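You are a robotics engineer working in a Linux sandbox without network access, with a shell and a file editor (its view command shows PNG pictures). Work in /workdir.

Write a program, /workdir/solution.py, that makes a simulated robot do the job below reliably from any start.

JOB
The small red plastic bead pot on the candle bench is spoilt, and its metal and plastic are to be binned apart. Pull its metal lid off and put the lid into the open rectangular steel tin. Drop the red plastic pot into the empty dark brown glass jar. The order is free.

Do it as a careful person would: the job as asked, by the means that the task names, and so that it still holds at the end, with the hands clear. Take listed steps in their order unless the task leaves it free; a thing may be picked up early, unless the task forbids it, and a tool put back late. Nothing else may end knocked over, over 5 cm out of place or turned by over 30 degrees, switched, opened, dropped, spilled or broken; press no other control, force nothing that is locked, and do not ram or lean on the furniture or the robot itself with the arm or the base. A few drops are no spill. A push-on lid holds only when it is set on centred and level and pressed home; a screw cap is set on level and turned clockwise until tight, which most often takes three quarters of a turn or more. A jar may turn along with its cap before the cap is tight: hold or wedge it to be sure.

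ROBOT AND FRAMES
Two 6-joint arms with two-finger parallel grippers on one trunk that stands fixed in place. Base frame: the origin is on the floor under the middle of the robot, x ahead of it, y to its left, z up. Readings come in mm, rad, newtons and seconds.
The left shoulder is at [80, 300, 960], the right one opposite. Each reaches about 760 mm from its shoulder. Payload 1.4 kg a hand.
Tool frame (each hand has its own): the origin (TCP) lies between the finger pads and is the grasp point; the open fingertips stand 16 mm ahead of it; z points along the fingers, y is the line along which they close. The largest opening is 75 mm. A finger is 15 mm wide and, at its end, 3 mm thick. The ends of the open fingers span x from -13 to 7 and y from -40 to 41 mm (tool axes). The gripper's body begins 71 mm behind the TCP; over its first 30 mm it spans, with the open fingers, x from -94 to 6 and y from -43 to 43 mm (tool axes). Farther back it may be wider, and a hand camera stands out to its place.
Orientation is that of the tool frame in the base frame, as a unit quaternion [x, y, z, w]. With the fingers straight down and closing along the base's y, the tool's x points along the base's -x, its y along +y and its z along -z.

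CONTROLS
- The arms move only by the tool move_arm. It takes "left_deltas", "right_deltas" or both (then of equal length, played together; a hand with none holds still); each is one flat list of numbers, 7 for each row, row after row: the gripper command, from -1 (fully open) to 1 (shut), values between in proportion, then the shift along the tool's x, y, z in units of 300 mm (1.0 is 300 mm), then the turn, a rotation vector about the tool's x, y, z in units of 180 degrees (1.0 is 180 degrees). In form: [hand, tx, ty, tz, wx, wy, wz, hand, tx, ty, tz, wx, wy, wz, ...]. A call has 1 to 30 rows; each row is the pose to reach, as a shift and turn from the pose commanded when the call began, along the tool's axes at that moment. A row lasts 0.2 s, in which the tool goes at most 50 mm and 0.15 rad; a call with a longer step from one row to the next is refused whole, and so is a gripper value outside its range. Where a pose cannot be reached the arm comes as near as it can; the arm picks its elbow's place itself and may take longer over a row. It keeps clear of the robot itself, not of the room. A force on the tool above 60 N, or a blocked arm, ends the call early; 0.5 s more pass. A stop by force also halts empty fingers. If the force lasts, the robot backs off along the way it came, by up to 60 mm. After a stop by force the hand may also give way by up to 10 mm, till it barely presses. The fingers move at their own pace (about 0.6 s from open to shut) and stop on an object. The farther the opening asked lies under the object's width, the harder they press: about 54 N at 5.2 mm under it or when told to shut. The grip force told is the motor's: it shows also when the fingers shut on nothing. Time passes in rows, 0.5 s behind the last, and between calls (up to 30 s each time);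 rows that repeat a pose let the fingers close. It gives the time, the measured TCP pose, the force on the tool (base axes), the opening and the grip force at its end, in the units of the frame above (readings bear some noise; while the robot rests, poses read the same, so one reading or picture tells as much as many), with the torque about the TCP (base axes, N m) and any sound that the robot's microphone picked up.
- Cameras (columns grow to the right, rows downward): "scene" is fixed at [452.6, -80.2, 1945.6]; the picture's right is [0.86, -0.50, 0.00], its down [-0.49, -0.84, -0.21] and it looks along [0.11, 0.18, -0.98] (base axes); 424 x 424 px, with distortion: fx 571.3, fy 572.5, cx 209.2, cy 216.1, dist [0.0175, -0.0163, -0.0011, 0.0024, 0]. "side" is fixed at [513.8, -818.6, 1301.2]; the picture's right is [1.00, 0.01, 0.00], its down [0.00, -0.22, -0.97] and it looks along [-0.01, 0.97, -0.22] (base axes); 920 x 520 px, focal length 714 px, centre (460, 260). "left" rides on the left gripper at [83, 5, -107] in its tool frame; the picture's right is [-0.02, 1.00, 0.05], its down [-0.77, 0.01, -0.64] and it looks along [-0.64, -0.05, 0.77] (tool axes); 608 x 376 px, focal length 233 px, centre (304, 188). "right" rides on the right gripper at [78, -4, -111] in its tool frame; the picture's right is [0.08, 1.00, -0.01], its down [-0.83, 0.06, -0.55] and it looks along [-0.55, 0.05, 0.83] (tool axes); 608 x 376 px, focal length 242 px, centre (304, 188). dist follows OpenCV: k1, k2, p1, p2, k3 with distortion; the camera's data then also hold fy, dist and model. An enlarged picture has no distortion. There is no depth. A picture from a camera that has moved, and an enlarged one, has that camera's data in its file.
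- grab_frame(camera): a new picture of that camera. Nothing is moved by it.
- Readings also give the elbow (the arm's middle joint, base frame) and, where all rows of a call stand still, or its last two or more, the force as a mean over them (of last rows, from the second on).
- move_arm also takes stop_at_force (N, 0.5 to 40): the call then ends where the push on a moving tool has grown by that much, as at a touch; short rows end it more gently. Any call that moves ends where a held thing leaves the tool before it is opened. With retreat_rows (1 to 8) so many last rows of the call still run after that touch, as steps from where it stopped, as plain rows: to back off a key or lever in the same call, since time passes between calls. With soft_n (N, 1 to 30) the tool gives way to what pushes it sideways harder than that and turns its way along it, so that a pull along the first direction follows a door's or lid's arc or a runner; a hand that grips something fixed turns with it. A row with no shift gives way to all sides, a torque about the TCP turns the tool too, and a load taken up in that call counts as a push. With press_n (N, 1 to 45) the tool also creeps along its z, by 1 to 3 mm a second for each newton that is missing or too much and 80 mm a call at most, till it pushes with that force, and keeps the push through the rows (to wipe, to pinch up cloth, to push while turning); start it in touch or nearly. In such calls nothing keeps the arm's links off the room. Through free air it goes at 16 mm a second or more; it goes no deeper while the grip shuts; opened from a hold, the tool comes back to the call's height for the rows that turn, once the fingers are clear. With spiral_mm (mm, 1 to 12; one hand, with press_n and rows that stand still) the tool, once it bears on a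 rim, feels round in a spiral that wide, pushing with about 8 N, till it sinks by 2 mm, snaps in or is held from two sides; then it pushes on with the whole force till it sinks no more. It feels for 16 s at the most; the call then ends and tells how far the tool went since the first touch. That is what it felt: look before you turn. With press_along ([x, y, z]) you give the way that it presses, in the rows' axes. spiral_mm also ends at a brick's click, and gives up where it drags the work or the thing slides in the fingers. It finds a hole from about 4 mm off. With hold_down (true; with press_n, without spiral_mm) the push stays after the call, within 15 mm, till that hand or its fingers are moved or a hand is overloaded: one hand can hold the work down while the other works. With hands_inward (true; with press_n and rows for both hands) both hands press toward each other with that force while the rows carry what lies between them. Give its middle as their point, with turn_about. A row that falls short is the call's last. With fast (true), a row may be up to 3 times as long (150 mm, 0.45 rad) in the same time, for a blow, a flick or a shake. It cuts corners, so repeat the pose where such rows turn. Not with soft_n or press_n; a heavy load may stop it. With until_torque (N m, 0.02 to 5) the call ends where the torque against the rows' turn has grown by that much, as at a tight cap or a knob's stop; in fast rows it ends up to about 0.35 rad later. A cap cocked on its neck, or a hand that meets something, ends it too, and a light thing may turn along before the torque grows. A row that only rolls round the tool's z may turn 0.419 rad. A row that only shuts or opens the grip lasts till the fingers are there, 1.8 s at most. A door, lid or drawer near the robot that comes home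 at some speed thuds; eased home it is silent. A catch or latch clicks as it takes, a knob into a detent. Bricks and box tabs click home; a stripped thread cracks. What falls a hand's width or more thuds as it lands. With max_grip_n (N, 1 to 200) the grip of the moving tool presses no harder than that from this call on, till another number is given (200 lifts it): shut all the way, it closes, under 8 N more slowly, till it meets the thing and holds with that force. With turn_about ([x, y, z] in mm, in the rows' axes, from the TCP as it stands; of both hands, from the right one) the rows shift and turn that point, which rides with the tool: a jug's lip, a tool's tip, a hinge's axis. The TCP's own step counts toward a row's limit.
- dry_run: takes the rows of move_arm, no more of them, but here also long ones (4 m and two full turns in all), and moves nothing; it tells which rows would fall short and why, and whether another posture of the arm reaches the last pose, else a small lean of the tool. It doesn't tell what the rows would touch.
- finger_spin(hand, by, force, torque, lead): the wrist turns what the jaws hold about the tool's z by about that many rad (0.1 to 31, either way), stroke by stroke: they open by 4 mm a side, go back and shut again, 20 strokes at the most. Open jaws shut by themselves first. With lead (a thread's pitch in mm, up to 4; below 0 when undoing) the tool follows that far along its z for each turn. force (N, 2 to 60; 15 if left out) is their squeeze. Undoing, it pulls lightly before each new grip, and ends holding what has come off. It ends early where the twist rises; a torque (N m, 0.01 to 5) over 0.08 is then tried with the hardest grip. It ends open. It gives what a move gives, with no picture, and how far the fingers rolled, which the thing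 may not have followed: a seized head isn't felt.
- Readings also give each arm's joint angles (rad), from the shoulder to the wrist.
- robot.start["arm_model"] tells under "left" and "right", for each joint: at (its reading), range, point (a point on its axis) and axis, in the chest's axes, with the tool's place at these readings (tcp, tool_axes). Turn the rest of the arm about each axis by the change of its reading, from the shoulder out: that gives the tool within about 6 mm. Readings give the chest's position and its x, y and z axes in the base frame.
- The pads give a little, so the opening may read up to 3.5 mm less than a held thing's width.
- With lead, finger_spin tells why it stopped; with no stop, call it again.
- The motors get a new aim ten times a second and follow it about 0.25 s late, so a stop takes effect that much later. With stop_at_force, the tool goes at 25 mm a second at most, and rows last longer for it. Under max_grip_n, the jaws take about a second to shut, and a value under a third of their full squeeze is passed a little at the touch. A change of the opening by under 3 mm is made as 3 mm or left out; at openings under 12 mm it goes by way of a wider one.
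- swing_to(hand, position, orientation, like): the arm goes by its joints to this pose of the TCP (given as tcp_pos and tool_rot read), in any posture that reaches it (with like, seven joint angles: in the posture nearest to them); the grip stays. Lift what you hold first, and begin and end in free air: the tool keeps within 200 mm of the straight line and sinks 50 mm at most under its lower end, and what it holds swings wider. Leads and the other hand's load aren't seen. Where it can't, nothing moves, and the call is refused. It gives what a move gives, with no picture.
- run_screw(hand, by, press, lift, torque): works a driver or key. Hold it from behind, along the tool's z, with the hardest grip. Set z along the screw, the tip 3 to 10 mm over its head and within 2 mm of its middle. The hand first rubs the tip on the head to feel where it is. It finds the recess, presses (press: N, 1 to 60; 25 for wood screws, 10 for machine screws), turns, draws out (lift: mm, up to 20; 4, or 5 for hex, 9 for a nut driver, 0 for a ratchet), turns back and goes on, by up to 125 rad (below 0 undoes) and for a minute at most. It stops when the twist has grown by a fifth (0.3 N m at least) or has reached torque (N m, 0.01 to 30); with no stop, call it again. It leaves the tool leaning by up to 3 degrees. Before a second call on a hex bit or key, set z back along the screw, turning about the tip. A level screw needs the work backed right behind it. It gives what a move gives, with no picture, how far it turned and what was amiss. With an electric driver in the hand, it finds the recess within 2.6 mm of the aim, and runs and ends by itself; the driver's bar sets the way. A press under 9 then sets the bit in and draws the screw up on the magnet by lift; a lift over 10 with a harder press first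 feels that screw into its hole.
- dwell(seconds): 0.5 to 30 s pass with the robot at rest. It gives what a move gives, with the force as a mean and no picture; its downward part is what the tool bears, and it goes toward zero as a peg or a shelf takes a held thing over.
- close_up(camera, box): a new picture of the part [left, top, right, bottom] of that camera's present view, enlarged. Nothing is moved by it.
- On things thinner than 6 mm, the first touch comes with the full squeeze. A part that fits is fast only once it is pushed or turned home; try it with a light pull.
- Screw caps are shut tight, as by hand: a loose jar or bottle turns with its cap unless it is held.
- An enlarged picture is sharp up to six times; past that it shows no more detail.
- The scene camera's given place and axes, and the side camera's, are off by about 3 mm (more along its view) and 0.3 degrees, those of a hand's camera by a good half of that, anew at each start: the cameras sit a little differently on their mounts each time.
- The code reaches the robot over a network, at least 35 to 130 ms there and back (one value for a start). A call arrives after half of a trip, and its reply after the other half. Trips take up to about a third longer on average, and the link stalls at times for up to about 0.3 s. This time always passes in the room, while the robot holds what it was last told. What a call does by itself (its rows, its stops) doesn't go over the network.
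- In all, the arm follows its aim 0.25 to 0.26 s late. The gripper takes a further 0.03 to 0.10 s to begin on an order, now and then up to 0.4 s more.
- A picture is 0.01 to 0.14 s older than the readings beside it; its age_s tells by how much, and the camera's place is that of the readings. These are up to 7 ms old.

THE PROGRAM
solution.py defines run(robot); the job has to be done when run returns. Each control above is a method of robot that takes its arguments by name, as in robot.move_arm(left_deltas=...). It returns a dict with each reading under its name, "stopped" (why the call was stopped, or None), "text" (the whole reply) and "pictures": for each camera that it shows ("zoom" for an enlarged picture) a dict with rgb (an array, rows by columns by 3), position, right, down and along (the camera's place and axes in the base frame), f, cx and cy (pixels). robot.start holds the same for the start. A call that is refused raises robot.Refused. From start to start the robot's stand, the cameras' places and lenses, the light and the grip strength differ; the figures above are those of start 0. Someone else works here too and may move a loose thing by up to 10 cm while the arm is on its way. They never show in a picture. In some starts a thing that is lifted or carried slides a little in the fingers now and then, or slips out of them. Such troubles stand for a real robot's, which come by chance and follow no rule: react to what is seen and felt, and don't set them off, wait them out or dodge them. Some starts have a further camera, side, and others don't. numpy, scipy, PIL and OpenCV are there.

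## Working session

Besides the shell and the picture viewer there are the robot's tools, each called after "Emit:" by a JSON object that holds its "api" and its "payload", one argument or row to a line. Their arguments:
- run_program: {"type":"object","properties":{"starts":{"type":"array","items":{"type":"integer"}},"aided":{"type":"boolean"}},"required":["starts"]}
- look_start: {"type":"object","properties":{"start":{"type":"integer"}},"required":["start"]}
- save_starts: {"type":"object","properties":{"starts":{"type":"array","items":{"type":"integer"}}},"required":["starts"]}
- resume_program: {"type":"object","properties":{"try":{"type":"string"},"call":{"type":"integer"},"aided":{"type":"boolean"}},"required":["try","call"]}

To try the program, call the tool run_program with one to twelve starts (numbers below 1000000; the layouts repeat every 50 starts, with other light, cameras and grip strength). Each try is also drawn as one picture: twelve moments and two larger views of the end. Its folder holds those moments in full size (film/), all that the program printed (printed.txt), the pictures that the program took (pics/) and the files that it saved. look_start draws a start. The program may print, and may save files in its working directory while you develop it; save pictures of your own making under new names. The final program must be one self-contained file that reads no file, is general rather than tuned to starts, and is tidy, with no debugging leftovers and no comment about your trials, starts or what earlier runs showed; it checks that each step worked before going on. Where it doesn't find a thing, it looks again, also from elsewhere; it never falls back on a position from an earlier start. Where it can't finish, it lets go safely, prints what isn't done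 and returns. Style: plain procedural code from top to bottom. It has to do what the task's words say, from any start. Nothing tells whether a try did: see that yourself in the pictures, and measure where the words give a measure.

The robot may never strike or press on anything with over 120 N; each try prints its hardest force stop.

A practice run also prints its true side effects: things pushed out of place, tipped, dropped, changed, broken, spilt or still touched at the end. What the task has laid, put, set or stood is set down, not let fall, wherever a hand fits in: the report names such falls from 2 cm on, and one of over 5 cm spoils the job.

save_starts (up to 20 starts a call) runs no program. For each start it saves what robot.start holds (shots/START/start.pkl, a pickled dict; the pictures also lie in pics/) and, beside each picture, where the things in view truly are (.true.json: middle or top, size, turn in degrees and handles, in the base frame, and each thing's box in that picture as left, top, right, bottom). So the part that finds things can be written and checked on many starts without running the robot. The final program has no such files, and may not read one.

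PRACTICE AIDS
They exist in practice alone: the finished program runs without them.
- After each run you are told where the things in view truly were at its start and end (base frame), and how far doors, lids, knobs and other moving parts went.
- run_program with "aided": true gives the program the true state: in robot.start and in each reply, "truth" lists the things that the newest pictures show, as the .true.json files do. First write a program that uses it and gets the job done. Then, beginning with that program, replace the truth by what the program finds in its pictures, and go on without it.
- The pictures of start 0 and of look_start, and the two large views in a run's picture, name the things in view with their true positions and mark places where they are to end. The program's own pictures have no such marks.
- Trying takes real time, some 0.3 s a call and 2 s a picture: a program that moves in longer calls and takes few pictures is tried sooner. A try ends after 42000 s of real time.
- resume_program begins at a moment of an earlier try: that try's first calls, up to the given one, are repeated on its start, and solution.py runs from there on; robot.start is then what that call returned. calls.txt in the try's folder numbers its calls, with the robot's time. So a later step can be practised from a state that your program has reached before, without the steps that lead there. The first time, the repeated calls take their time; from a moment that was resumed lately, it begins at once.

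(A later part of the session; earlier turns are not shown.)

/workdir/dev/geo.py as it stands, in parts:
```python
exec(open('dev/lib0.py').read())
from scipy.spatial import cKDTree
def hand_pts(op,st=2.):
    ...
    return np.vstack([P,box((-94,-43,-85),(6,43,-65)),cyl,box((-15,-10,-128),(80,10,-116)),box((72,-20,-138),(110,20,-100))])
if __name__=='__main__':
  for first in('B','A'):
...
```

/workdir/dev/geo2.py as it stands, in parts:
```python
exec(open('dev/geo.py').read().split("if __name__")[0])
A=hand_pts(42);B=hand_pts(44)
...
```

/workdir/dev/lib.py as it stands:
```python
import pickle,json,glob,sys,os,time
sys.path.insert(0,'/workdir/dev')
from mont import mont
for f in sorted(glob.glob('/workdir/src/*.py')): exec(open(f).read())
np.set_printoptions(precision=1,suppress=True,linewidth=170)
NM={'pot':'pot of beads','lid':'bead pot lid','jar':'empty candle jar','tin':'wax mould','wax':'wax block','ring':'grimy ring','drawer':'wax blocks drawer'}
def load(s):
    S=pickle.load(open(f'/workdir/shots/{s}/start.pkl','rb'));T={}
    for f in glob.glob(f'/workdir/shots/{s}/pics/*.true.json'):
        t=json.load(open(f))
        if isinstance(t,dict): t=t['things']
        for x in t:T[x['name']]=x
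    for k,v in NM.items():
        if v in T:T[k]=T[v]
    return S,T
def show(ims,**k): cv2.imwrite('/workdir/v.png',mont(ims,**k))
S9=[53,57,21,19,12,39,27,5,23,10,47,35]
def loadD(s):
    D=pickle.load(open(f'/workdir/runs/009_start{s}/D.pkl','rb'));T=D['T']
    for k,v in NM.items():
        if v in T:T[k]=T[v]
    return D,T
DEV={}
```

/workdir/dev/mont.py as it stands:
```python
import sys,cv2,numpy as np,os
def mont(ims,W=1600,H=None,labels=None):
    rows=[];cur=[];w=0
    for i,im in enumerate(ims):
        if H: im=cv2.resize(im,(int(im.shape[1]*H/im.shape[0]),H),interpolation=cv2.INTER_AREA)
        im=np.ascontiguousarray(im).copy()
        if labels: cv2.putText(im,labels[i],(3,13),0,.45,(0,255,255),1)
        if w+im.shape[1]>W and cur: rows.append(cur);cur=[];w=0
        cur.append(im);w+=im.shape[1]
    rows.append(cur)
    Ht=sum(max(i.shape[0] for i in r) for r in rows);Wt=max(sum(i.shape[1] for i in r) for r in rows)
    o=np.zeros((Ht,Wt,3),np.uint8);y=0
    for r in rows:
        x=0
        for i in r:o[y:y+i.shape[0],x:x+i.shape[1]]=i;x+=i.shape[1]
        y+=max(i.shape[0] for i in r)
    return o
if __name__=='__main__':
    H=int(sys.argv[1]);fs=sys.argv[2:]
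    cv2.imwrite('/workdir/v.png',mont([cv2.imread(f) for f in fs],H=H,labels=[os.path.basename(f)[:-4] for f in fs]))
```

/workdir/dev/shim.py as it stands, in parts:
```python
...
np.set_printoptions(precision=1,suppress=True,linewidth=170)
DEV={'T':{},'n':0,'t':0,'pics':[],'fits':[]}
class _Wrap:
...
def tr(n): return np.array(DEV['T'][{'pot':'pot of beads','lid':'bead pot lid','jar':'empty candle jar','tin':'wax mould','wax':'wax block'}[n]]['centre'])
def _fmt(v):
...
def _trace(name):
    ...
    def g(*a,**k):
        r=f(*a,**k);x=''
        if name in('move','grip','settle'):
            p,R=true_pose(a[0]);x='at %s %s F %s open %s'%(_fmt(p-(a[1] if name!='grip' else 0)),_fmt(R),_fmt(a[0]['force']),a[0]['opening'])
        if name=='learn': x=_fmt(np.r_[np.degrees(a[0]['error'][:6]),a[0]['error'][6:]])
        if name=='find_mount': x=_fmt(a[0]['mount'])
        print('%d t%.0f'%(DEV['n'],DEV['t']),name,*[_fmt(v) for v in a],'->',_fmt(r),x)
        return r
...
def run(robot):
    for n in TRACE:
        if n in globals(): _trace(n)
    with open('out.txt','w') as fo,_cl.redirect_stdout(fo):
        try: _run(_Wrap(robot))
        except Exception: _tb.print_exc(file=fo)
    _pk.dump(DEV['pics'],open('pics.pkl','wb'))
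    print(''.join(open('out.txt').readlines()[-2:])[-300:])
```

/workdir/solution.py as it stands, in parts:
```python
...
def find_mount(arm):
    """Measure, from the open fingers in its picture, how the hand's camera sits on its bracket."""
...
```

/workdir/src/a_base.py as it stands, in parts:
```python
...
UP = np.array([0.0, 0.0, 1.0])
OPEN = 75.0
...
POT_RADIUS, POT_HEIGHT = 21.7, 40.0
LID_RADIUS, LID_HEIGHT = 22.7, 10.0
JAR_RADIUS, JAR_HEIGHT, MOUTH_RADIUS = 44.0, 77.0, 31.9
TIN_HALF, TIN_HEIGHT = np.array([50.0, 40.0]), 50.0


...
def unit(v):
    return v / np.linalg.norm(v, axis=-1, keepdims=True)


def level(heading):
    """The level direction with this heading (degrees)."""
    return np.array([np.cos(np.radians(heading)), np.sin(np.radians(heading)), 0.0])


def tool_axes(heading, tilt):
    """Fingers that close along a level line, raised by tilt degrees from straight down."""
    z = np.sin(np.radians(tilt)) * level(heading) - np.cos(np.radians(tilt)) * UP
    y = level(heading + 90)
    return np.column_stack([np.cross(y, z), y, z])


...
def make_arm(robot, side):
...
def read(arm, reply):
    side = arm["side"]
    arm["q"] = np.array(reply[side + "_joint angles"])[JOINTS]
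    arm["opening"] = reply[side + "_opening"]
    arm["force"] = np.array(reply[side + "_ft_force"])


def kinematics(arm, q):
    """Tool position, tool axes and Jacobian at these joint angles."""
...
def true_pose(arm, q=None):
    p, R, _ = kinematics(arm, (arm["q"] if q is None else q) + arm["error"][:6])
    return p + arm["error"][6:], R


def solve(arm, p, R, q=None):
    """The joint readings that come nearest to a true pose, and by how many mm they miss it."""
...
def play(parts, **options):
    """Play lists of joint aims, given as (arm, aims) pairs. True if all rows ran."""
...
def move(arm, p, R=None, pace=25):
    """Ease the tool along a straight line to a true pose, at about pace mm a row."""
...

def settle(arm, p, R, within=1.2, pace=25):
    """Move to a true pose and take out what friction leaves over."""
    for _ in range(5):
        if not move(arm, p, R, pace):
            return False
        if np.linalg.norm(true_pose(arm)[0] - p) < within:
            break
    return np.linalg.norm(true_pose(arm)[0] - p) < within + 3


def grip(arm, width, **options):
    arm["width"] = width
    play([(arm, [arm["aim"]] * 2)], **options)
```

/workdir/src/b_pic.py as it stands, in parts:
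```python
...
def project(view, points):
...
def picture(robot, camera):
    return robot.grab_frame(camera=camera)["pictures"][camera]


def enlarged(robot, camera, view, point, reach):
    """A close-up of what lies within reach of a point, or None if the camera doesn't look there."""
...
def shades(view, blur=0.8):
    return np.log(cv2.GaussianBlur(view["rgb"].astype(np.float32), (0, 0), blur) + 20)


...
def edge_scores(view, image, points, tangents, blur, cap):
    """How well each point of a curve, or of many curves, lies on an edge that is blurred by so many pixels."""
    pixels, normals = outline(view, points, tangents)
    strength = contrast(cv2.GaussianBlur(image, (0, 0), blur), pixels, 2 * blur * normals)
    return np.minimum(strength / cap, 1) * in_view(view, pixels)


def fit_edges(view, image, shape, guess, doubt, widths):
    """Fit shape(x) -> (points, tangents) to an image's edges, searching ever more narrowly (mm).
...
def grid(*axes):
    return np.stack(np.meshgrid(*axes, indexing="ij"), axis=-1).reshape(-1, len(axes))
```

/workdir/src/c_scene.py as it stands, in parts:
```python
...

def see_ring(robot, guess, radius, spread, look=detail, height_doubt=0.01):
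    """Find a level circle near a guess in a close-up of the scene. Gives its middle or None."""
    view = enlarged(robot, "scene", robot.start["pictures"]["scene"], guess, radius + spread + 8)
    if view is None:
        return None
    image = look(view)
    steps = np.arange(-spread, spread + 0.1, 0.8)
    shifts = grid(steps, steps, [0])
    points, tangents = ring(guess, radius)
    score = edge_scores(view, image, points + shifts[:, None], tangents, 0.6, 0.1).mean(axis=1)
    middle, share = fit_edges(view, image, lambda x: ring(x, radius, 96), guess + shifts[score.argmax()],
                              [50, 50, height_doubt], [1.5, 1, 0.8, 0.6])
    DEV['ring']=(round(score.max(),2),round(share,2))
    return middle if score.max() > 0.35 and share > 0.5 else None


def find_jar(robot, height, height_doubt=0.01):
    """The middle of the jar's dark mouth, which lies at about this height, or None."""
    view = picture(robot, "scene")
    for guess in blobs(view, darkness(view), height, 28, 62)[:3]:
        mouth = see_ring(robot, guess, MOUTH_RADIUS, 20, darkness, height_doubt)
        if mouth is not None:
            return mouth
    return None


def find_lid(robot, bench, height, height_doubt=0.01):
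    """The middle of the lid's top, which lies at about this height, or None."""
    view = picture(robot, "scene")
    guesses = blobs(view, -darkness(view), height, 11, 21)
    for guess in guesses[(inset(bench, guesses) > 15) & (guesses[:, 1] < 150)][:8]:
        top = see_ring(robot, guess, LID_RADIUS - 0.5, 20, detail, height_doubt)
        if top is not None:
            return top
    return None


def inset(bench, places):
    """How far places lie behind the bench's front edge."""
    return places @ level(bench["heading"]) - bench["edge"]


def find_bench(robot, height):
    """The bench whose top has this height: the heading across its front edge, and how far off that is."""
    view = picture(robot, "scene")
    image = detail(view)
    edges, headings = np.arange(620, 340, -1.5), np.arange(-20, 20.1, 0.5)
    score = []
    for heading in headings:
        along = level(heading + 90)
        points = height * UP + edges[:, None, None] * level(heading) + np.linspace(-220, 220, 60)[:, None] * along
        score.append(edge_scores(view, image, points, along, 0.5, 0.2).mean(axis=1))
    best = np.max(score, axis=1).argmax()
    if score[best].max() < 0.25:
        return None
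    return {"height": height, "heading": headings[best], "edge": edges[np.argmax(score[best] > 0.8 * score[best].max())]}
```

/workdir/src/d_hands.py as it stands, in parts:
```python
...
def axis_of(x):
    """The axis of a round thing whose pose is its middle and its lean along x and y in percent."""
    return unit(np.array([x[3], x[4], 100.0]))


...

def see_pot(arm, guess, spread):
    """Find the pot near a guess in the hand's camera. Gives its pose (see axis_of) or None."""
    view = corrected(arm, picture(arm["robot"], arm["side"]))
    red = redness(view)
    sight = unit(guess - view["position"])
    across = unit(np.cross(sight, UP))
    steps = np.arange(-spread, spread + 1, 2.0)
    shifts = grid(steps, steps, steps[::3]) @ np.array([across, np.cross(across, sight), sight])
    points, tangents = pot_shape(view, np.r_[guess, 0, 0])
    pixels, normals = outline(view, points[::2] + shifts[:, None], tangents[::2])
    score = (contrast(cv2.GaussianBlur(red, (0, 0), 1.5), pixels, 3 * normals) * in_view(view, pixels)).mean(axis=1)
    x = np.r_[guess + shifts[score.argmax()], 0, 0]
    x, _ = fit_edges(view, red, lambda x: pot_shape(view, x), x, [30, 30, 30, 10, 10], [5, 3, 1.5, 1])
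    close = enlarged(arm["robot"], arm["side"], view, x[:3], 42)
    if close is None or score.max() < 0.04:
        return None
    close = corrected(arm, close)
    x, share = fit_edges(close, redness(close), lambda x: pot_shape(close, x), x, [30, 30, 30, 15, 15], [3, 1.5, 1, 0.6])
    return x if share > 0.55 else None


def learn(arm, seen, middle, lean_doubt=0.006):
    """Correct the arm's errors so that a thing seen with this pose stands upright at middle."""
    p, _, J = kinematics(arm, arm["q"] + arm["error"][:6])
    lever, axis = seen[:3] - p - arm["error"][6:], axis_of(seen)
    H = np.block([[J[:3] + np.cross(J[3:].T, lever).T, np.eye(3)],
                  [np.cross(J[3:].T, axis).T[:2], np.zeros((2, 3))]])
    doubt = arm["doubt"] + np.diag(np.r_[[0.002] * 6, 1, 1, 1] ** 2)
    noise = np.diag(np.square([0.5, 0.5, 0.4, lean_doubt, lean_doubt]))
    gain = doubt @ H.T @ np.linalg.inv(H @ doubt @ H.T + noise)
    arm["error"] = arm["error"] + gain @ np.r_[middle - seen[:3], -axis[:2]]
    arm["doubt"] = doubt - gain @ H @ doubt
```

```bash
cd /workdir && python - <<'E'
s=open('src/d_hands.py').read()
a=s.index('def learn(')
s=s[:a]+'''def jar_shape(view, x):
    """The outline of the jar, whose pose is the middle of its mouth and its lean."""
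    mouth, axis = x[:3], axis_of(x)
    away = view["position"] - mouth
    above = away @ axis
    front = unit(away - above * axis)
    heights = np.tile(np.r_[np.linspace(-60, -27, 12), np.linspace(-24, -13, 8), -4.5, -4], 2)
    radii = np.interp(heights, *JAR_PROFILE)
    slopes = np.interp(heights + 0.5, *JAR_PROFILE) - np.interp(heights - 0.5, *JAR_PROFILE)
    sides = np.repeat([-1, 1], len(heights) // 2)
    limbs = sides * np.arccos(np.clip((radii + slopes * (above - heights)) / (away @ front), -1, 1))
    angles = np.r_[limbs, np.linspace(-1.1, 1.1, 20) + np.pi * (above > 0)][:, None]
    out = np.cos(angles) * front + np.sin(angles) * np.cross(axis, front)
    tangents = np.vstack([sides[:, None] * (axis + slopes[:, None] * out[:-20]), np.sign(above) * np.cross(axis, out[-20:])])
    return mouth + np.r_[radii, [33.5] * 20][:, None] * out + np.r_[heights, [0] * 20][:, None] * axis, tangents


def see_jar(arm, guess, spread):
    """Find the jar's mouth near a guess in the hand's camera. Gives its pose or None."""
    return see_round(arm, guess, spread, jar_shape, darkness, 0.4, 28 * UP, 62)


def tin_shape(view, x):
    """The tin's rim and its two outermost corners; its pose is the rim's middle, its lean and its heading."""
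    axis = axis_of(x)
    across = unit(np.cross(axis, level(x[5])))
    frame = np.array([np.cross(across, axis), across, axis])
    a, b = TIN_HALF - 0.6
    run = np.linspace(-0.82, 0.82, 14)
    points = [[a * s, b * t, -0.3] for t in (-1, 1) for s in run] + [[a * t, b * s, -0.3] for t in (-1, 1) for s in run]
    camera = frame @ (view["position"] - x[:3])
    corners = grid([-1, 1], [-1, 1], [0]) * np.r_[TIN_HALF - TIN_CORNER, 0]
    sights = unit((corners - camera) * [1, 1, 0])
    for side in (-1, 1):
        outermost = np.argmax(side * sights @ np.cross(camera, UP))
        limb = corners[outermost] + side * TIN_CORNER * np.cross(UP, sights[outermost])
        points += [limb - depth * UP for depth in np.linspace(5, 44, 12)]
    return x[:3] + np.array(points) @ frame, np.repeat(frame, [28, 28, 24], axis=0)


def see_tin(arm, near, spread):
    """Find the tin in the hand's camera, with its rim within spread of a place. Gives its pose or None."""
    view = corrected(arm, picture(arm["robot"], arm["side"]))
    image = shades(view)
    foot = np.r_[view["position"][:2], near[2]]
    bearings = np.array([level(heading) for heading in heading_of(view["along"]) + np.arange(-48, 48, 0.7)])
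    places = (foot + np.geomspace(110, 520, 56)[:, None, None] * bearings).reshape(-1, 3)
    places = places[np.linalg.norm(places - near, axis=1) < spread]
    if len(places) == 0:
        return None
    guesses = []
    for heading in range(-90, 90, 10):
        points, tangents = tin_shape(view, np.r_[near, 0, 0, heading])
        score = edge_scores(view, image, points[1::3] - near + places[:, None], tangents[1::3], 1.2, 0.3).mean(axis=1)
        guesses.append((-score.max(), *places[score.argmax()], 0, 0, heading))
    fits = [fit_edges(view, image, lambda x: tin_shape(view, x), guess[1:], [30, 30, 10, 3, 3, 15], [6, 4, 2.5, 1.5, 1])
            for guess in sorted(guesses)[:6]]
    x, share0 = max(fits, key=lambda fit: fit[1])
    close = enlarged(arm["robot"], arm["side"], view, x[:3] - 25 * UP, 62)
    if close is None:
        return None
    close = corrected(arm, close)
    x, share = fit_edges(close, shades(close), lambda x: tin_shape(close, x), x, [30, 30, 30, 10, 10, 15], [2, 1.5, 1, 0.7])
    DEV['tin']=(-sorted(guesses)[0][0],share0,share)
    return x if share > 0.55 else None


'''+s[a:]
a=s.index('def see_pot(');b=s.index('def jar_shape(')
s=s[:a]+'''def see_round(arm, guess, spread, shape, look, cap, above, reach):
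    """Find an upright round thing near a guess in the hand's camera. Gives its pose (see axis_of) or None."""
    view = corrected(arm, picture(arm["robot"], arm["side"]))
    image = look(view)
    sight = unit(guess - view["position"])
    across = unit(np.cross(sight, UP))
    steps = np.arange(-spread, spread + 1, 2.0)
    shifts = grid(steps, steps, steps[::3]) @ np.array([across, np.cross(across, sight), sight])
    points, tangents = shape(view, np.r_[guess, 0, 0])
    score = edge_scores(view, image, points[::2] + shifts[:, None], tangents[::2], 1.5, cap).mean(axis=1)
    x = np.r_[guess + shifts[score.argmax()], 0, 0]
    x, _ = fit_edges(view, image, lambda x: shape(view, x), x, [30, 30, 30, 10, 10], [5, 3, 1.5, 1])
    close = enlarged(arm["robot"], arm["side"], view, x[:3] - above, reach) if score.max() > 0.2 else None
    if close is None:
        return None
    close = corrected(arm, close)
    x, share = fit_edges(close, look(close), lambda x: shape(close, x), x, [30, 30, 30, 15, 15], [3, 1.5, 1, 0.6])
    DEV['round']=(score.max(),share)
    return x if share > 0.55 else None


def see_pot(arm, guess, spread):
    return see_round(arm, guess, spread, pot_shape, redness, 0.2, 0 * UP, 42)


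'''+s[b:]
open('src/d_hands.py','w').write(s)
s=open('src/a_base.py').read()
s=s.replace('''TIN_HALF, TIN_HEIGHT = np.array([50.0, 40.0]), 50.0
''','''JAR_PROFILE = ([-77, -27, -23, -19, -16, -13, -11, -5, -3.5], [44, 44, 43.6, 42.5, 41, 38.5, 36, 36, 36])
TIN_HALF, TIN_HEIGHT, TIN_CORNER = np.array([50.0, 40.0]), 50.0, 7.0
''').replace('''def tool_axes(''','''def heading_of(v):
    return np.degrees(np.arctan2(v[1], v[0]))


def tool_axes(''')
open('src/a_base.py','w').write(s)
E
cat > dev/t7.py <<'E'
exec(open('dev/lib.py').read())
def over(v,pts,flip=True):
    im=np.ascontiguousarray(v['rgb'][...,::-1]).copy()
    for u in np.clip(project(v,pts),-99,9999): cv2.circle(im,(int(u[0]),int(u[1])),1,(0,255,0),-1)
    return im[::-1,::-1]
ims=[]
corrected=lambda a,v:v
for s in S9:
    D,T=loadD(s);zb=T['pot']['centre'][2]-20
    for n in('rpot','rtin0','rtin1','ljar0','ljar1'):
        v,z,a=D[n];a['robot']=0;picture=lambda *a:v;enlarged=lambda *a:z or v;t0=time.time()
        if n[0]=='r':
            c=np.r_[T['tin']['centre'][:2],zb+50,0,0,T['tin']['yaw']];x=see_tin(a,np.array([680,-260,zb+50.]) if n!='rtin1' else c[:3],260 if n!='rtin1' else 120);k='tin';sh=tin_shape
        else:
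            c=np.r_[T['jar']['centre'][:2],zb+77,0,0];x=see_jar(a,c[:3],30);k='round';sh=jar_shape
        print(s,n,x if x is None else x-c,np.round(100*np.array(DEV[k])).astype(int),'%.1fs'%(time.time()-t0))
        if x is not None and n in('rtin0','ljar0') and len(ims)<6: ims.append(over(z,sh(z,x)[0]))
show(ims,W=1900)
E
python dev/t7.py
```

```text
53 rpot [ 89.2 230.9  -2.    1.5   0.3 -63.1] [86 48 62] 0.5s
53 rtin0 [ 9.  -0.6 -3.4  0.8  1.7  0.2] [90 76 85] 0.7s
53 rtin1 [ 6.9 -5.2  0.3  0.9  1.9  0.5] [75 68 74] 0.5s
53 ljar0 [ 2.6  6.2 -3.2 -1.4 -1.1] [100  97] 0.1s
53 ljar1 [ 2.5  8.4 -3.4 -0.8 -1.3] [83 80] 0.1s
57 rpot None [97 57 55] 0.4s
57 rtin0 [-8.9 -4.1 -4.2  1.8  1.4 -4.4] [87 66 84] 0.7s
57 rtin1 None [60 48 54] 0.4s
57 ljar0 None [44 53] 0.1s
57 ljar1 None [44 53] 0.1s
21 rpot [ 12.  274.2   0.8   1.8  -0.9 -55.1] [92 59 57] 0.4s
21 rtin0 None [90 66  0] 0.7s
21 rtin1 None [64 51 55] 0.4s
21 ljar0 [ 2.3  3.3 -7.   1.8 -0.3] [100  92] 0.1s
21 ljar1 None [55 47] 0.1s
19 rpot None [89 45 42] 0.4s
19 rtin0 [14.7 -0.8 -1.7  0.5  1.3  0.5] [93 90 85] 0.7s
19 rtin1 [18.2 -6.2  3.8 -0.3  1.  91. ] [84 74 74] 0.4s
19 ljar0 [ 0.8 -1.5  0.  -0.9 -0.8] [100  95] 0.1s
19 ljar1 [ 0.  -2.2 -0.2 -1.6 -0.1] [84 78] 0.1s
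12 rpot [  0.3 -10.3  -0.1   0.8  -3.6  -2.2] [92 81 72] 0.4s
12 rtin0 [ 6.3  3.2 -0.2 -0.2  0.9 -1. ] [91 89 98] 0.7s
12 rtin1 [ 2.9  4.5 -1.7 -0.5 -0.  -0.3] [84 92 94] 0.4s
12 ljar0 [ 6.2 -4.7 -9.6  4.6 -0.8] [100  95] 0.1s
12 ljar1 None [55 47] 0.1s
39 rpot None [92 45 55] 0.5s
39 rtin0 None [96 39  0] 0.7s
39 rtin1 None [53 46 50] 0.4s
39 ljar0 [ 1.7  3.3 -1.2 -0.4  0.3] [100  97] 0.1s
39 ljar1 None [61 48] 0.1s
27 rpot None [92 46 46] 0.5s
27 rtin0 None [85 45  0] 0.7s
27 rtin1 [ 8.1  2.8 -2.7  1.1  1.9 -0.2] [66 81 79] 0.4s
27 ljar0 [ 2.1 -1.8 -4.7 -0.3 -0.6] [100  95] 0.1s
27 ljar1 [ 2.2 -1.5 -1.9 -0.3 -0.4] [81 75] 0.1s
5 rpot [13.5 -5.7  7.4 -2.7  0.8 -1.5] [87 79 84] 0.5s
5 rtin0 [ 9.1  2.2 -1.4 -0.1  0.9 -2.5] [85 82 84] 0.7s
5 rtin1 [ 0.7  8.5 -1.3 -0.1 -0.1 -1.1] [81 79 85] 0.5s
5 ljar0 [ 4.5  5.5 -6.   0.2 -0.7] [100  95] 0.1s
5 ljar1 [ 0.9  2.1 -5.7  0.3 -0. ] [80 72] 0.1s
23 rpot None [76 45 55] 0.5s
23 rtin0 None [88 41 18] 0.8s
23 rtin1 [20.4  8.3 -0.1 -2.6  5.5  0.9] [74 59 79] 0.5s
23 ljar0 [ 2.3  4.9 -0.5 -0.5 -0.3] [100  97] 0.1s
23 ljar1 [ 1.6  3.9 -2.2  0.3 -0.7] [74 70] 0.1s
10 rpot None [95 46 54] 0.5s
10 rtin0 None [88 54 38] 0.7s
10 rtin1 [ 6.8  6.2  1.3 -1.1  1.5 -1.8] [84 80 79] 0.4s
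10 ljar0 [ 4.5 -1.5 -4.9  1.7 -1. ] [100  95] 0.1s
10 ljar1 None [54 48] 0.1s
47 rpot None [82 40 50] 0.5s
47 rtin0 [15.   0.8 -3.5  0.5  1.3  1.3] [89 54 76] 0.7s
47 rtin1 [ 8.2 -1.5 -0.7  0.8  2.2  1.2] [78 82 86] 0.4s
47 ljar0 [ 3.1 -0.1 -4.4  0.2 -1.7] [100  97] 0.1s
47 ljar1 None [62 55] 0.1s
35 rpot [-36.6 -13.2  -3.   -1.3  -2.3   4.6] [76 72 60] 0.5s
35 rtin0 [ 7.5 -0.1 -3.6  1.4  1.3 -1.7] [88 89 96] 0.7s
35 rtin1 [ 1.3  4.6 -0.8  1.4  0.4 -0.6] [85 85 90] 0.4s
35 ljar0 [ 6.2 -4.9 -2.3  4.  -0.7] [100  97] 0.1s
35 ljar1 None [69 55] 0.1s
```

View /workdir/v.png

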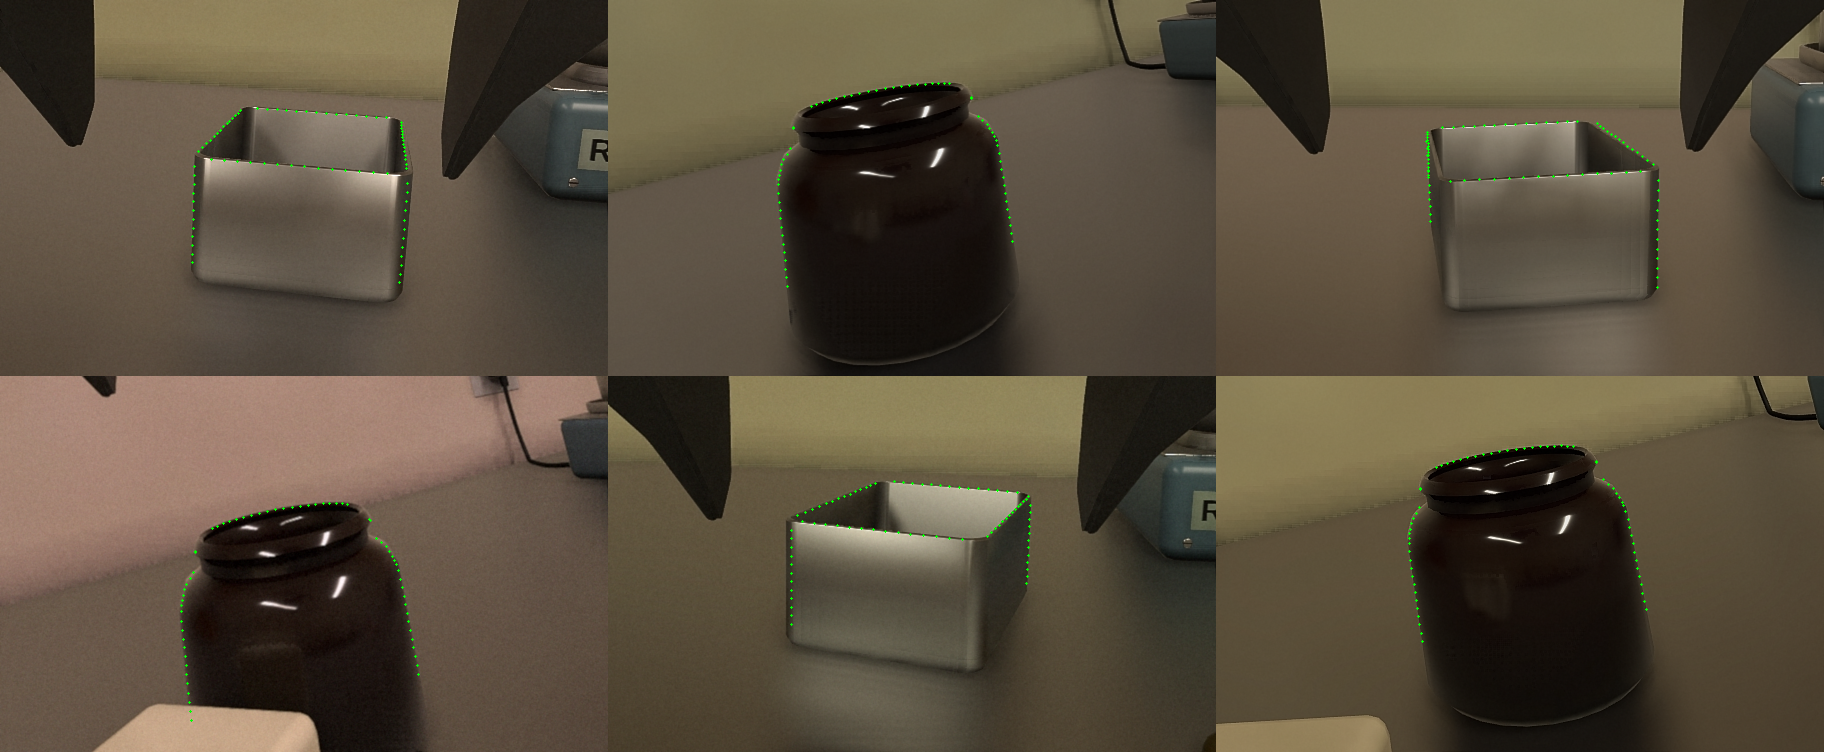

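```bash
cd /workdir && cat > dev/t8.py <<'E'
exec(open('dev/lib.py').read())
src=open('dev/geo.py').read();exec(src[src.index('from scipy'):src.index("if __name__")])
print('left tilt, tcp height | right (tilt,x,z of lid) -> clearance open75 / open60 / shut')
for tA,hA in((88,11),(86,12),(86,14)):
  for tB,lx,lz in((40,1,12),(40,1,9),(40,0,7),(30,1,10)):
    o=[]
    for psi in(80,90,100):
      RA=tool_axes(0,tA);RB=tool_axes(psi,tB);B=[0,0,45]-RB@[lx,0,lz]+hand_pts(45)@RB.T
      o.append([cKDTree([-9,0,hA]+hand_pts(op)@RA.T).query(B,distance_upper_bound=30)[0].min() for op in(75,60,43)])
    print(tA,hA,tB,lx,lz,*np.array(o))
S,T=load(0)
class R: start=S
L,Rr=make_arm(R,'left'),make_arm(R,'right')
for x in(480,560):
  print('high look',x,[(z,t,round(solve(Rr,np.array([x,-260,z]),tool_axes(5,t))[1])) for z in(1070,1100,1130) for t in(20,27,35)])
o=[]
for s in range(50):
    S,T=load(s);zb=T['pot']['centre'][2]-20;c=np.r_[T['tin']['centre'][:2],zb];y=T['tin']['yaw']
    def need(arm,f,h):
        for t in range(30,100,2):
            if solve(arm,f(t),tool_axes(h,t))[1]<1:return t
        return 100
    j=np.r_[T['jar']['centre'][:2],zb];hj=heading_of(j-L['point'][0])
    hang=lambda t:110*np.sin(np.radians(t))-100*np.cos(np.radians(t))
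    P=np.array(T['pot']['centre'])
    o.append([need(Rr,lambda t:c+25*UP,y),need(Rr,lambda t:c+80*UP,y),need(Rr,lambda t:c+115*UP-70*level(y),y),need(L,lambda t:j+max(hang(t)+58,105)*UP-11*level(hj),hj),need(L,lambda t:j+130*UP-120*level(hj),hj),y-heading_of(c-Rr['point'][0]),solve(L,P-9*UP,tool_axes(-37,86))[1],solve(L,P-9*UP,tool_axes(-23,86))[1],solve(Rr,P+110*UP,tool_axes(67,40))[1]])
print(np.sort(o,0)[[0,1,10,25,40,-3,-2,-1]].T)
E
python dev/t8.py
```

```text
left tilt, tcp height | right (tilt,x,z of lid) -> clearance open75 / open60 / shut
88 11 40 1 12 [3.5 3.5 4.7] [11.6 12.5  8.7] [17.1 12.8  7.4]
88 11 40 1 9 [3.2 3.2 4.3] [11.  11.6  8.3] [16.3 12.5  7. ]
88 11 40 0 7 [2.5 2.5 3.4] [10.8 10.5  7.3] [15.1 11.5  6.1]
88 11 30 1 10 [7.6 7.3 7.3] [13.5 13.5 10.9] [20.1 15.2  8.8]
86 12 40 1 12 [0.6 0.6 2. ] [8.2 9.5 6.8] [14.9 11.2  5.8]
86 12 40 1 9 [1.  1.  1.5] [8.1 8.4 6.5] [14.  10.9  5.5]
86 12 40 0 7 [0.3 0.3 0.4] [7.6 8.1 5.6] [12.9  9.8  4.5]
86 12 30 1 10 [3.8 3.4 3.4] [9.9 9.8 9.2] [17.8 13.7  7.4]
86 14 40 1 12 [0.7 0.7 1.7] [8.1 8.8 5.6] [13.8 10.   4.7]
86 14 40 1 9 [0.4 0.4 0.8] [7.7 8.1 5.3] [12.9  9.7  4.4]
86 14 40 0 7 [0.2 0.2 0.5] [6.8 7.  4.3] [11.8  8.7  3.5]
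86 14 30 1 10 [3.1 2.6 2.7] [9.6 9.6 8.3] [16.8 12.7  6.4]
high look 480 [(1070, 20, 2), (1070, 27, 0), (1070, 35, 0), (1100, 20, 14), (1100, 27, 0), (1100, 35, 0), (1130, 20, 26), (1130, 27, 10), (1130, 35, 0)]
high look 560 [(1070, 20, 30), (1070, 27, 25), (1070, 35, 0), (1100, 20, 41), (1100, 27, 33), (1100, 35, 34), (1130, 20, 54), (1130, 27, 45), (1130, 35, 42)]
[[ 30.   30.   36.   42.   46.   52.   54.   60. ]
 [ 34.   34.   40.   46.   52.   58.   60.   66. ]
 [ 30.   30.   30.   36.   42.   48.   48.   54. ]
 [ 50.   50.   58.   68.   78.   82.   84.   88. ]
 [ 32.   32.   38.   44.   50.   52.   52.   54. ]
 [-25.5 -20.3 -16.7  -6.5   8.7  13.9  15.7  15.8]
 [  0.    0.    0.    0.    0.    0.    0.    0. ]
 [  0.    0.    0.    0.    0.    0.    0.    0. ]
 [  0.    0.    0.    0.    0.   14.2  14.9  15. ]]
```

```bash
cd /workdir && python - <<'E'
s=open('src/c_scene.py').read()
s=s.replace('''look=detail, height_doubt=0.01):''','''look, least, height_doubt=0.01):''')
s=s.replace("return middle if score.max() > 0.35 and share > 0.5 else None","return middle if (score.max() + share) / 2 > least else None")
s=s.replace("20, darkness, height_doubt","20, darkness, 0.55, height_doubt").replace("LID_RADIUS - 0.5, 20, detail, height_doubt","LID_TOP_RADIUS, 20, detail, 0.65, height_doubt")
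s=s.replace('''    for guess in guesses[(inset(bench, guesses) > 15) & (guesses[:, 1] < 150)][:8]:''','''    off_jar = np.linalg.norm(guesses - bench["jar"], axis=1) > 60
    for guess in guesses[off_jar & (inset(bench, guesses) > 10) & (guesses[:, 1] < 150)][:6]:''')
s=s.replace('''def find_bench(robot, height):
    """The bench whose top has this height: the heading across its front edge, and how far off that is."""''','''def find_edge(robot, height):
    """The heading across the front edge of a top of this height, and how far off that edge is; or None."""''')
s=s.replace('''    if score[best].max() < 0.25:
        return None
    return {"height": height, "heading": headings[best], "edge": edges[np.argmax(score[best] > 0.8 * score[best].max())]}
''','''    lines = score[best]
    return {"heading": headings[best], "edge": edges[np.argmax(lines > 0.8 * lines.max())]} if lines.max() > 0.25 else None


def find_bench(robot):
    """The bench's front edge and height, which the seen sizes of jar and lid give, with their places; or None."""
    guess = robot.start["chest position"][2]
    mouth = find_jar(robot, guess, 100)
    bench = None if mouth is None else find_edge(robot, mouth[2] - JAR_HEIGHT)
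    if bench is None:
        return None
    bench["jar"] = mouth
    top = find_lid(robot, bench, mouth[2] - JAR_HEIGHT + POT_HEIGHT + LID_HEIGHT, 100)
    if top is None:
        return None
    bench["height"] = (mouth[2] - JAR_HEIGHT + top[2] - POT_HEIGHT - LID_HEIGHT) / 2
    bench.update(find_edge(robot, bench["height"]) or {})
    bench["pot"] = np.r_[top[:2], bench["height"] + POT_HEIGHT / 2]
    return bench
''')
open('src/c_scene.py','w').write(s)
s=open('src/a_base.py').read()
s=s.replace("LID_RADIUS, LID_HEIGHT = 22.7, 10.0","LID_RADIUS, LID_TOP_RADIUS, LID_HEIGHT = 22.7, 22.2, 10.0").replace("50.0, 7.0","50.0, 8.0").replace("77.0, 31.9","77.0, 32.0")
s=s.replace("def settle(arm, p, R, within=1.2, pace=25):","def settle(arm, p, R, within=2.0, pace=12):")
open('src/a_base.py','w').write(s)
E
cat > src/e_job.py <<'E'
# ---------------------------------------------------------------- handling

LID_IN_HAND = np.array([1.0, 0.0, 10.0])         # the middles of the held things, in tool axes
POT_IN_HAND = np.array([-9.5, 0.0, 8.5])
LID_TILT, POT_TILT = 35, 87                      # the hands' tilts when they hold these level
GRIP_FORCE = 40
STIFFNESS = np.array([80, 80, 80, 40, 10, 10])   # N m to the rad


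def hang(tilt):
    """How far the hand's camera hangs under the TCP."""
    return 110 * np.sin(np.radians(tilt)) - 100 * np.cos(np.radians(tilt))


def reaches(arm, p, R):
    return solve(arm, p, R)[1] < 1


def least_tilt(arm, p, heading, tilt):
    """The least tilt, from the given one up, at which the arm reaches a place."""
    while tilt < 90 and not reaches(arm, p, tool_axes(heading, tilt)):
        tilt += 2
    return tilt


def go(arm, p, heading, tilt, pace=25):
    return move(arm, p, tool_axes(heading, least_tilt(arm, p, heading, tilt)), pace)


def place(bench, behind, y, above):
    """The place at about this y that lies so far behind the bench's edge and above its top."""
    p = np.array([bench["edge"], y, bench["height"] + above])
    return p + (behind - inset(bench, p)) * level(bench["heading"])


def rise(arm, bench, above):
    """Lift the tool straight up until it is so far above the bench."""
    p, R = true_pose(arm)
    if p[2] < bench["height"] + above - 5:
        go(arm, np.r_[p[:2], bench["height"] + above], heading_of(R[:, 1]) - 90, np.degrees(np.arccos(-R[2, 2])), 15)


def park(arm, bench):
    rise(arm, bench, 110)
    go(arm, place(bench, -50, 1.1 * arm["point"][0, 1], 120), 0, 35)


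def holds(arm):
    return arm["width"] == 0 and 35 < arm["opening"] < 52


def sight(arm, middle, spread):
    """Look at the lidded pot and learn the arm's errors from it. False if it isn't within spread of its place."""
    seen = see_pot(arm, middle, spread)
    if seen is None or np.linalg.norm(seen[:3] - middle) > spread:
        return False
    learn(arm, seen, middle)
    return True


def face_pot(right, bench):
    """Find the lidded pot with the scene camera and the right hand's at once. Gives its middle or None."""
    robot, height = right["robot"], bench["height"] + POT_HEIGHT + LID_HEIGHT
    for _ in range(4):
        top = find_lid(robot, bench, height)
        if top is None:
            park(right, bench)
            continue
        middle = top - (POT_HEIGHT / 2 + LID_HEIGHT) * UP
        go(right, middle - 140 * level(35) + 80 * UP, 35, 40)
        again = see_ring(robot, top, LID_TOP_RADIUS, 4, detail, 0.55)
        if again is not None and sight(right, middle, 55):
            return middle
    return None


def find_tin(right, bench):
    """Look over the bench for the tin from high up, from one place after another. Gives its pose or None."""
    rise(right, bench, 110)
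    for y, heading in ((-260, 0), (-160, 10), (-360, -5), (-380, 30)):
        go(right, place(bench, 20, y, 180), bench["heading"] + heading, 28)
        tin = see_tin(right, place(bench, 190, -250, TIN_HEIGHT), 260)
        if tin is not None:
            return tin
    return None


def grip_lid(right, middle, heading, tilt):
    """Close the right hand on the lid of the standing pot, looking again as it comes nearer."""
    R = tool_axes(heading, tilt)
    grasp = middle + (POT_HEIGHT + LID_HEIGHT) / 2 * UP - R @ LID_IN_HAND
    for offset, within in ((45 * UP - 25 * level(heading), 5), (22 * UP, 3), (0 * UP, 2)):
        if not (settle(right, grasp + offset, R, within, 5 * within) and sight(right, middle, 14)):
            return False
    if np.linalg.norm(true_pose(right)[0] - grasp) > 2 and not settle(right, grasp, R, 1.5):
        return False
    grip(right, 0, max_grip_n=GRIP_FORCE)
    return holds(right)


def shift_pot(right, bench, middle, goal):
    """Carry the pot by its lid from one place on the bench to another."""
    p, R = true_pose(right)
    for step in (20 * UP, goal - middle + 20 * UP, goal - middle - 3 * UP):
        if not move(right, p + step, R, 10):
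            return


def grip_pot(left, middle, heading):
    """Close the left hand low on the pot. The hand lies level, with its camera in front of the bench."""
    R = tool_axes(heading, POT_TILT)
    grasp = middle - R @ POT_IN_HAND
    ahead = level(heading)
    if not (go(left, grasp - 120 * ahead + 85 * UP, heading, 70) and sight(left, middle, 55)):
        return False
    left["width"] = 64
    if not (settle(left, grasp - 85 * ahead + 55 * UP, R, 3) and sight(left, middle, 20)):
        return False
    if not (move(left, grasp - 65 * ahead + 12 * UP, R, 10) and move(left, grasp - 25 * ahead + 5 * UP, R, 10)):
        return False
    settle(left, grasp, R, 2.5, 8)
    if np.linalg.norm(true_pose(left)[0] - grasp) > 8:
        return False
    grip(left, 0, max_grip_n=GRIP_FORCE)
    return holds(left)


def pull(left, right):
    """Pull the hands apart with a growing force until something gives. True if each still holds its part."""
    starts = [(arm, arm["aim"], sign * kinematics(arm, arm["q"])[2][2] / 1000 / STIFFNESS)
              for arm, sign in ((left, -1), (right, 1))]
    gap = true_pose(right)[0][2] - true_pose(left)[0][2]
    for force in range(2, 36, 2):
        whole = play([(arm, [aim + f * per_newton for f in (force - 1, force)]) for arm, aim, per_newton in starts])
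        parted = true_pose(right)[0][2] - true_pose(left)[0][2] > gap + 18
        if parted or not (whole and holds(left) and holds(right)):
            break
    play([(left, [left["q"] + left["lag"]] * 2)])
    return parted and holds(left) and holds(right)


def take_apart(left, right, bench):
    """One try at getting the lid into the right hand and the pot into the left."""
    middle = face_pot(right, bench)
    if middle is None:
        return False
    heading = bench["heading"] - 27
    handy = inset(bench, middle) < 72 and abs(middle[1] - bench["pot"][1]) < 40
    if handy and grip_lid(right, middle, heading + 85, LID_TILT):
        rest = true_pose(right)
        if grip_pot(left, middle, heading) and pull(left, right):
            return True
        grip(left, 64)
        move(left, true_pose(left)[0] - 70 * level(heading) + 10 * UP, pace=12)
        park(left, bench)
        if holds(right):
            move(right, *rest, 8)
    elif not handy:
        heading = heading_of(middle - right["point"][0]) + 10
        if grip_lid(right, middle, heading, least_tilt(right, middle + 60 * UP, heading, LID_TILT)):
            shift_pot(right, bench, middle, place(bench, 52, bench["pot"][1], POT_HEIGHT / 2))
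    grip(right, OPEN)
    rise(right, bench, 100)
    return False


def drop_pot(left, bench):
    """Bring the held pot over the jar's mouth and let it go. False if it wasn't let go there."""
    robot = left["robot"]
    mouth = find_jar(robot, bench["height"] + JAR_HEIGHT)
    if mouth is None:
        return False
    bench["jar"] = mouth
    heading = heading_of(mouth - left["point"][0])
    if not go(left, mouth - 130 * level(heading) + 45 * UP, heading, 62):
        return False
    seen = see_jar(left, mouth, 30)
    if seen is None or see_ring(robot, mouth, MOUTH_RADIUS, 3, darkness, 0.5) is None:
        return False
    learn(left, seen, mouth, 0.02)
    for tilt in range(68, 92, 2):
        R = tool_axes(heading, tilt)
        over = np.r_[(mouth - R @ POT_IN_HAND)[:2], bench["height"] + hang(tilt) + 58]
        if reaches(left, over + 5 * level(heading), R):
            break
    for _ in range(4):
        settle(left, over, R, 2.5, 20)
        p, axes = true_pose(left)
        middle = p + axes @ POT_IN_HAND
        top = middle + POT_HEIGHT / 2 * axes @ tool_axes(0, POT_TILT)[2]
        seen = see_ring(robot, top, POT_RADIUS - 0.7, 18, redness, 0.4)
        if not holds(left) or see_ring(robot, mouth, MOUTH_RADIUS, 3, darkness, 0.3) is None:
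            return False
        miss = (middle - mouth + (0 if seen is None else seen - top)) * [1, 1, 0]
        if np.linalg.norm(miss) < 4:
            break
        over = np.r_[(p - miss)[:2], over[2]]
    if np.linalg.norm(miss) > 12:
        return False
    grip(left, 62)
    go(left, mouth - 130 * level(heading) + 60 * UP, heading, 62)
    return True


def tin_pose(right, tin):
    """The lowest place in the tin to which the lid can be brought, with the hand's heading and tilt."""
    quarters = round((heading_of(tin[:3] - right["point"][0]) - tin[5]) / 90)
    heading, half = tin[5] + 90 * quarters, TIN_HALF[quarters % 2]
    for tilt in range(LID_TILT, 70, 2):
        above = max(hang(tilt) + 10, 22)
        behind = max(((TIN_HEIGHT - above) * np.sin(np.radians(tilt)) + 10) / np.cos(np.radians(tilt)), 18)
        for along in ((behind - 30) / 2, behind + 9 - half):
            p = tin[:3] + along * level(heading) + (above - TIN_HEIGHT) * UP
            if reaches(right, p, tool_axes(heading, tilt)):
                return p, heading, tilt
    return p, heading, tilt


def put_lid(right, bench):
    """Lower the held lid into the tin and let it go. False if it wasn't let go there."""
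    tin = bench["tin"]
    for back, above, spread in ((70, 75, 40), (0, 35, 15)):
        p, heading, tilt = tin_pose(right, tin)
        if not go(right, np.r_[p[:2], tin[2] + above] - back * level(heading), heading, tilt):
            return False
        tin = bench["tin"] = see_tin(right, tin[:3], spread)
        if tin is None:
            return False
    p, heading, tilt = tin_pose(right, tin)
    over = np.r_[p[:2], tin[2] + 25]
    settle(right, over, tool_axes(heading, least_tilt(right, over, heading, tilt)), 2.5)
    move(right, p, tool_axes(heading, tilt), 6)
    inside = holds(right) and true_pose(right)[0][2] < p[2] + 8
    if inside:
        grip(right, 53)
    rise(right, bench, 110)
    return inside


def run(robot):
    left, right = make_arm(robot, "left"), make_arm(robot, "right")
    bench = find_bench(robot)
    for arm in (left, right):
        find_mount(arm)
        move(arm, true_pose(arm)[0] + [-10, 0, 105])
    bench = bench or find_bench(robot)
    if bench is None:
        print("Not done: the pot and the jar were not found.")
        return
    face_pot(right, bench)
    bench["tin"] = find_tin(right, bench)
    if not any(take_apart(left, right, bench) for _ in range(5)):
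        print("Not done: the lid is not off.")
        return
    rise(right, bench, 100)
    go(right, place(bench, 70, bench["pot"][1] - 170, 100), 25, LID_TILT)
    p, R = true_pose(left)
    move(left, p + 25 * UP, pace=10)
    go(left, p + 110 * UP, heading_of(R[:, 2]), 65, 15)
    for _ in range(3):
        if not holds(left) or drop_pot(left, bench):
            break
    park(left, bench)
    for _ in range(3):
        if bench["tin"] is None:
            bench["tin"] = find_tin(right, bench)
        if not holds(right) or bench["tin"] is None or put_lid(right, bench):
            break
    park(right, bench)
    picture(robot,"scene");enlarged(robot,"scene",robot.start["pictures"]["scene"],bench["jar"],60)
E
python - <<'E'
s=open('/workdir/dev/shim.py').read()
s=s.replace("        if name=='learn'","""        if name=='grip' and DEV['T']: x+=' pot %s lid %s'%(_fmt((tr('pot')-p)@R),_fmt((tr('lid')-p)@R));_side(a[0]['robot'],p)
        if name=='see_ring': x=str(DEV.get('ring')).replace('np.float64','')
        if name in('see_pot','see_jar'): x=_fmt(DEV.get('round'))
        if name=='see_tin': x=_fmt(DEV.get('tin'))
        if name=='find_bench' and r: x=' '.join(k+' '+_fmt(v) for k,v in r.items())
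        if name in STEPS: DEV['steps'].append(name+('' if r is not None and r is not False and r is not np.False_ else '!'))
        if name=='learn'""")
s=s.replace("        r=f(*a,**k);x=''","        if name=='grip' and a[1]>0 and DEV['T']:\n            _side(a[0]['robot'],true_pose(a[0])[0]);print('   pot-jar',tr('pot')-tr('jar'),'lid-tin',tr('lid')-tr('tin'))\n        r=f(*a,**k);x=''")
s=s.replace("DEV={'T':{},","TRACE=['move','grip','learn','see_pot','see_jar','see_tin','see_ring','find_mount','tin_pose']\nSTEPS=['find_bench','face_pot','find_tin','grip_lid','shift_pot','grip_pot','pull','drop_pot','put_lid','pick_lid','pick_pot','find_red','pot_in_jar']\nTRACE+=STEPS\ndef _side(robot,P):\n    if 'side' in robot.start['pictures']: enlarged(robot,'side',robot.start['pictures']['side'],P,90)\nDEV={'steps':[],'T':{},")
s=s.replace("    print(''.join(open('out.txt').readlines()[-2:])[-300:])","    print(*[s for s in DEV['steps'] if s[-1]=='!' or s.startswith('pick')],*[l[:90] for l in open('out.txt') if l.startswith(('Not','Trace','Done'))])")
open('/workdir/dev/shim.py','w').write(s)
E
cat > dev/mk.sh <<'E'
cd /workdir; cat src/*.py dev/shim.py > solution.py; python -m pyflakes solution.py 2>/dev/null; python -c "import ast;ast.parse(open('solution.py').read())"
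E
sh dev/mk.sh
```

```text
(no output)
```

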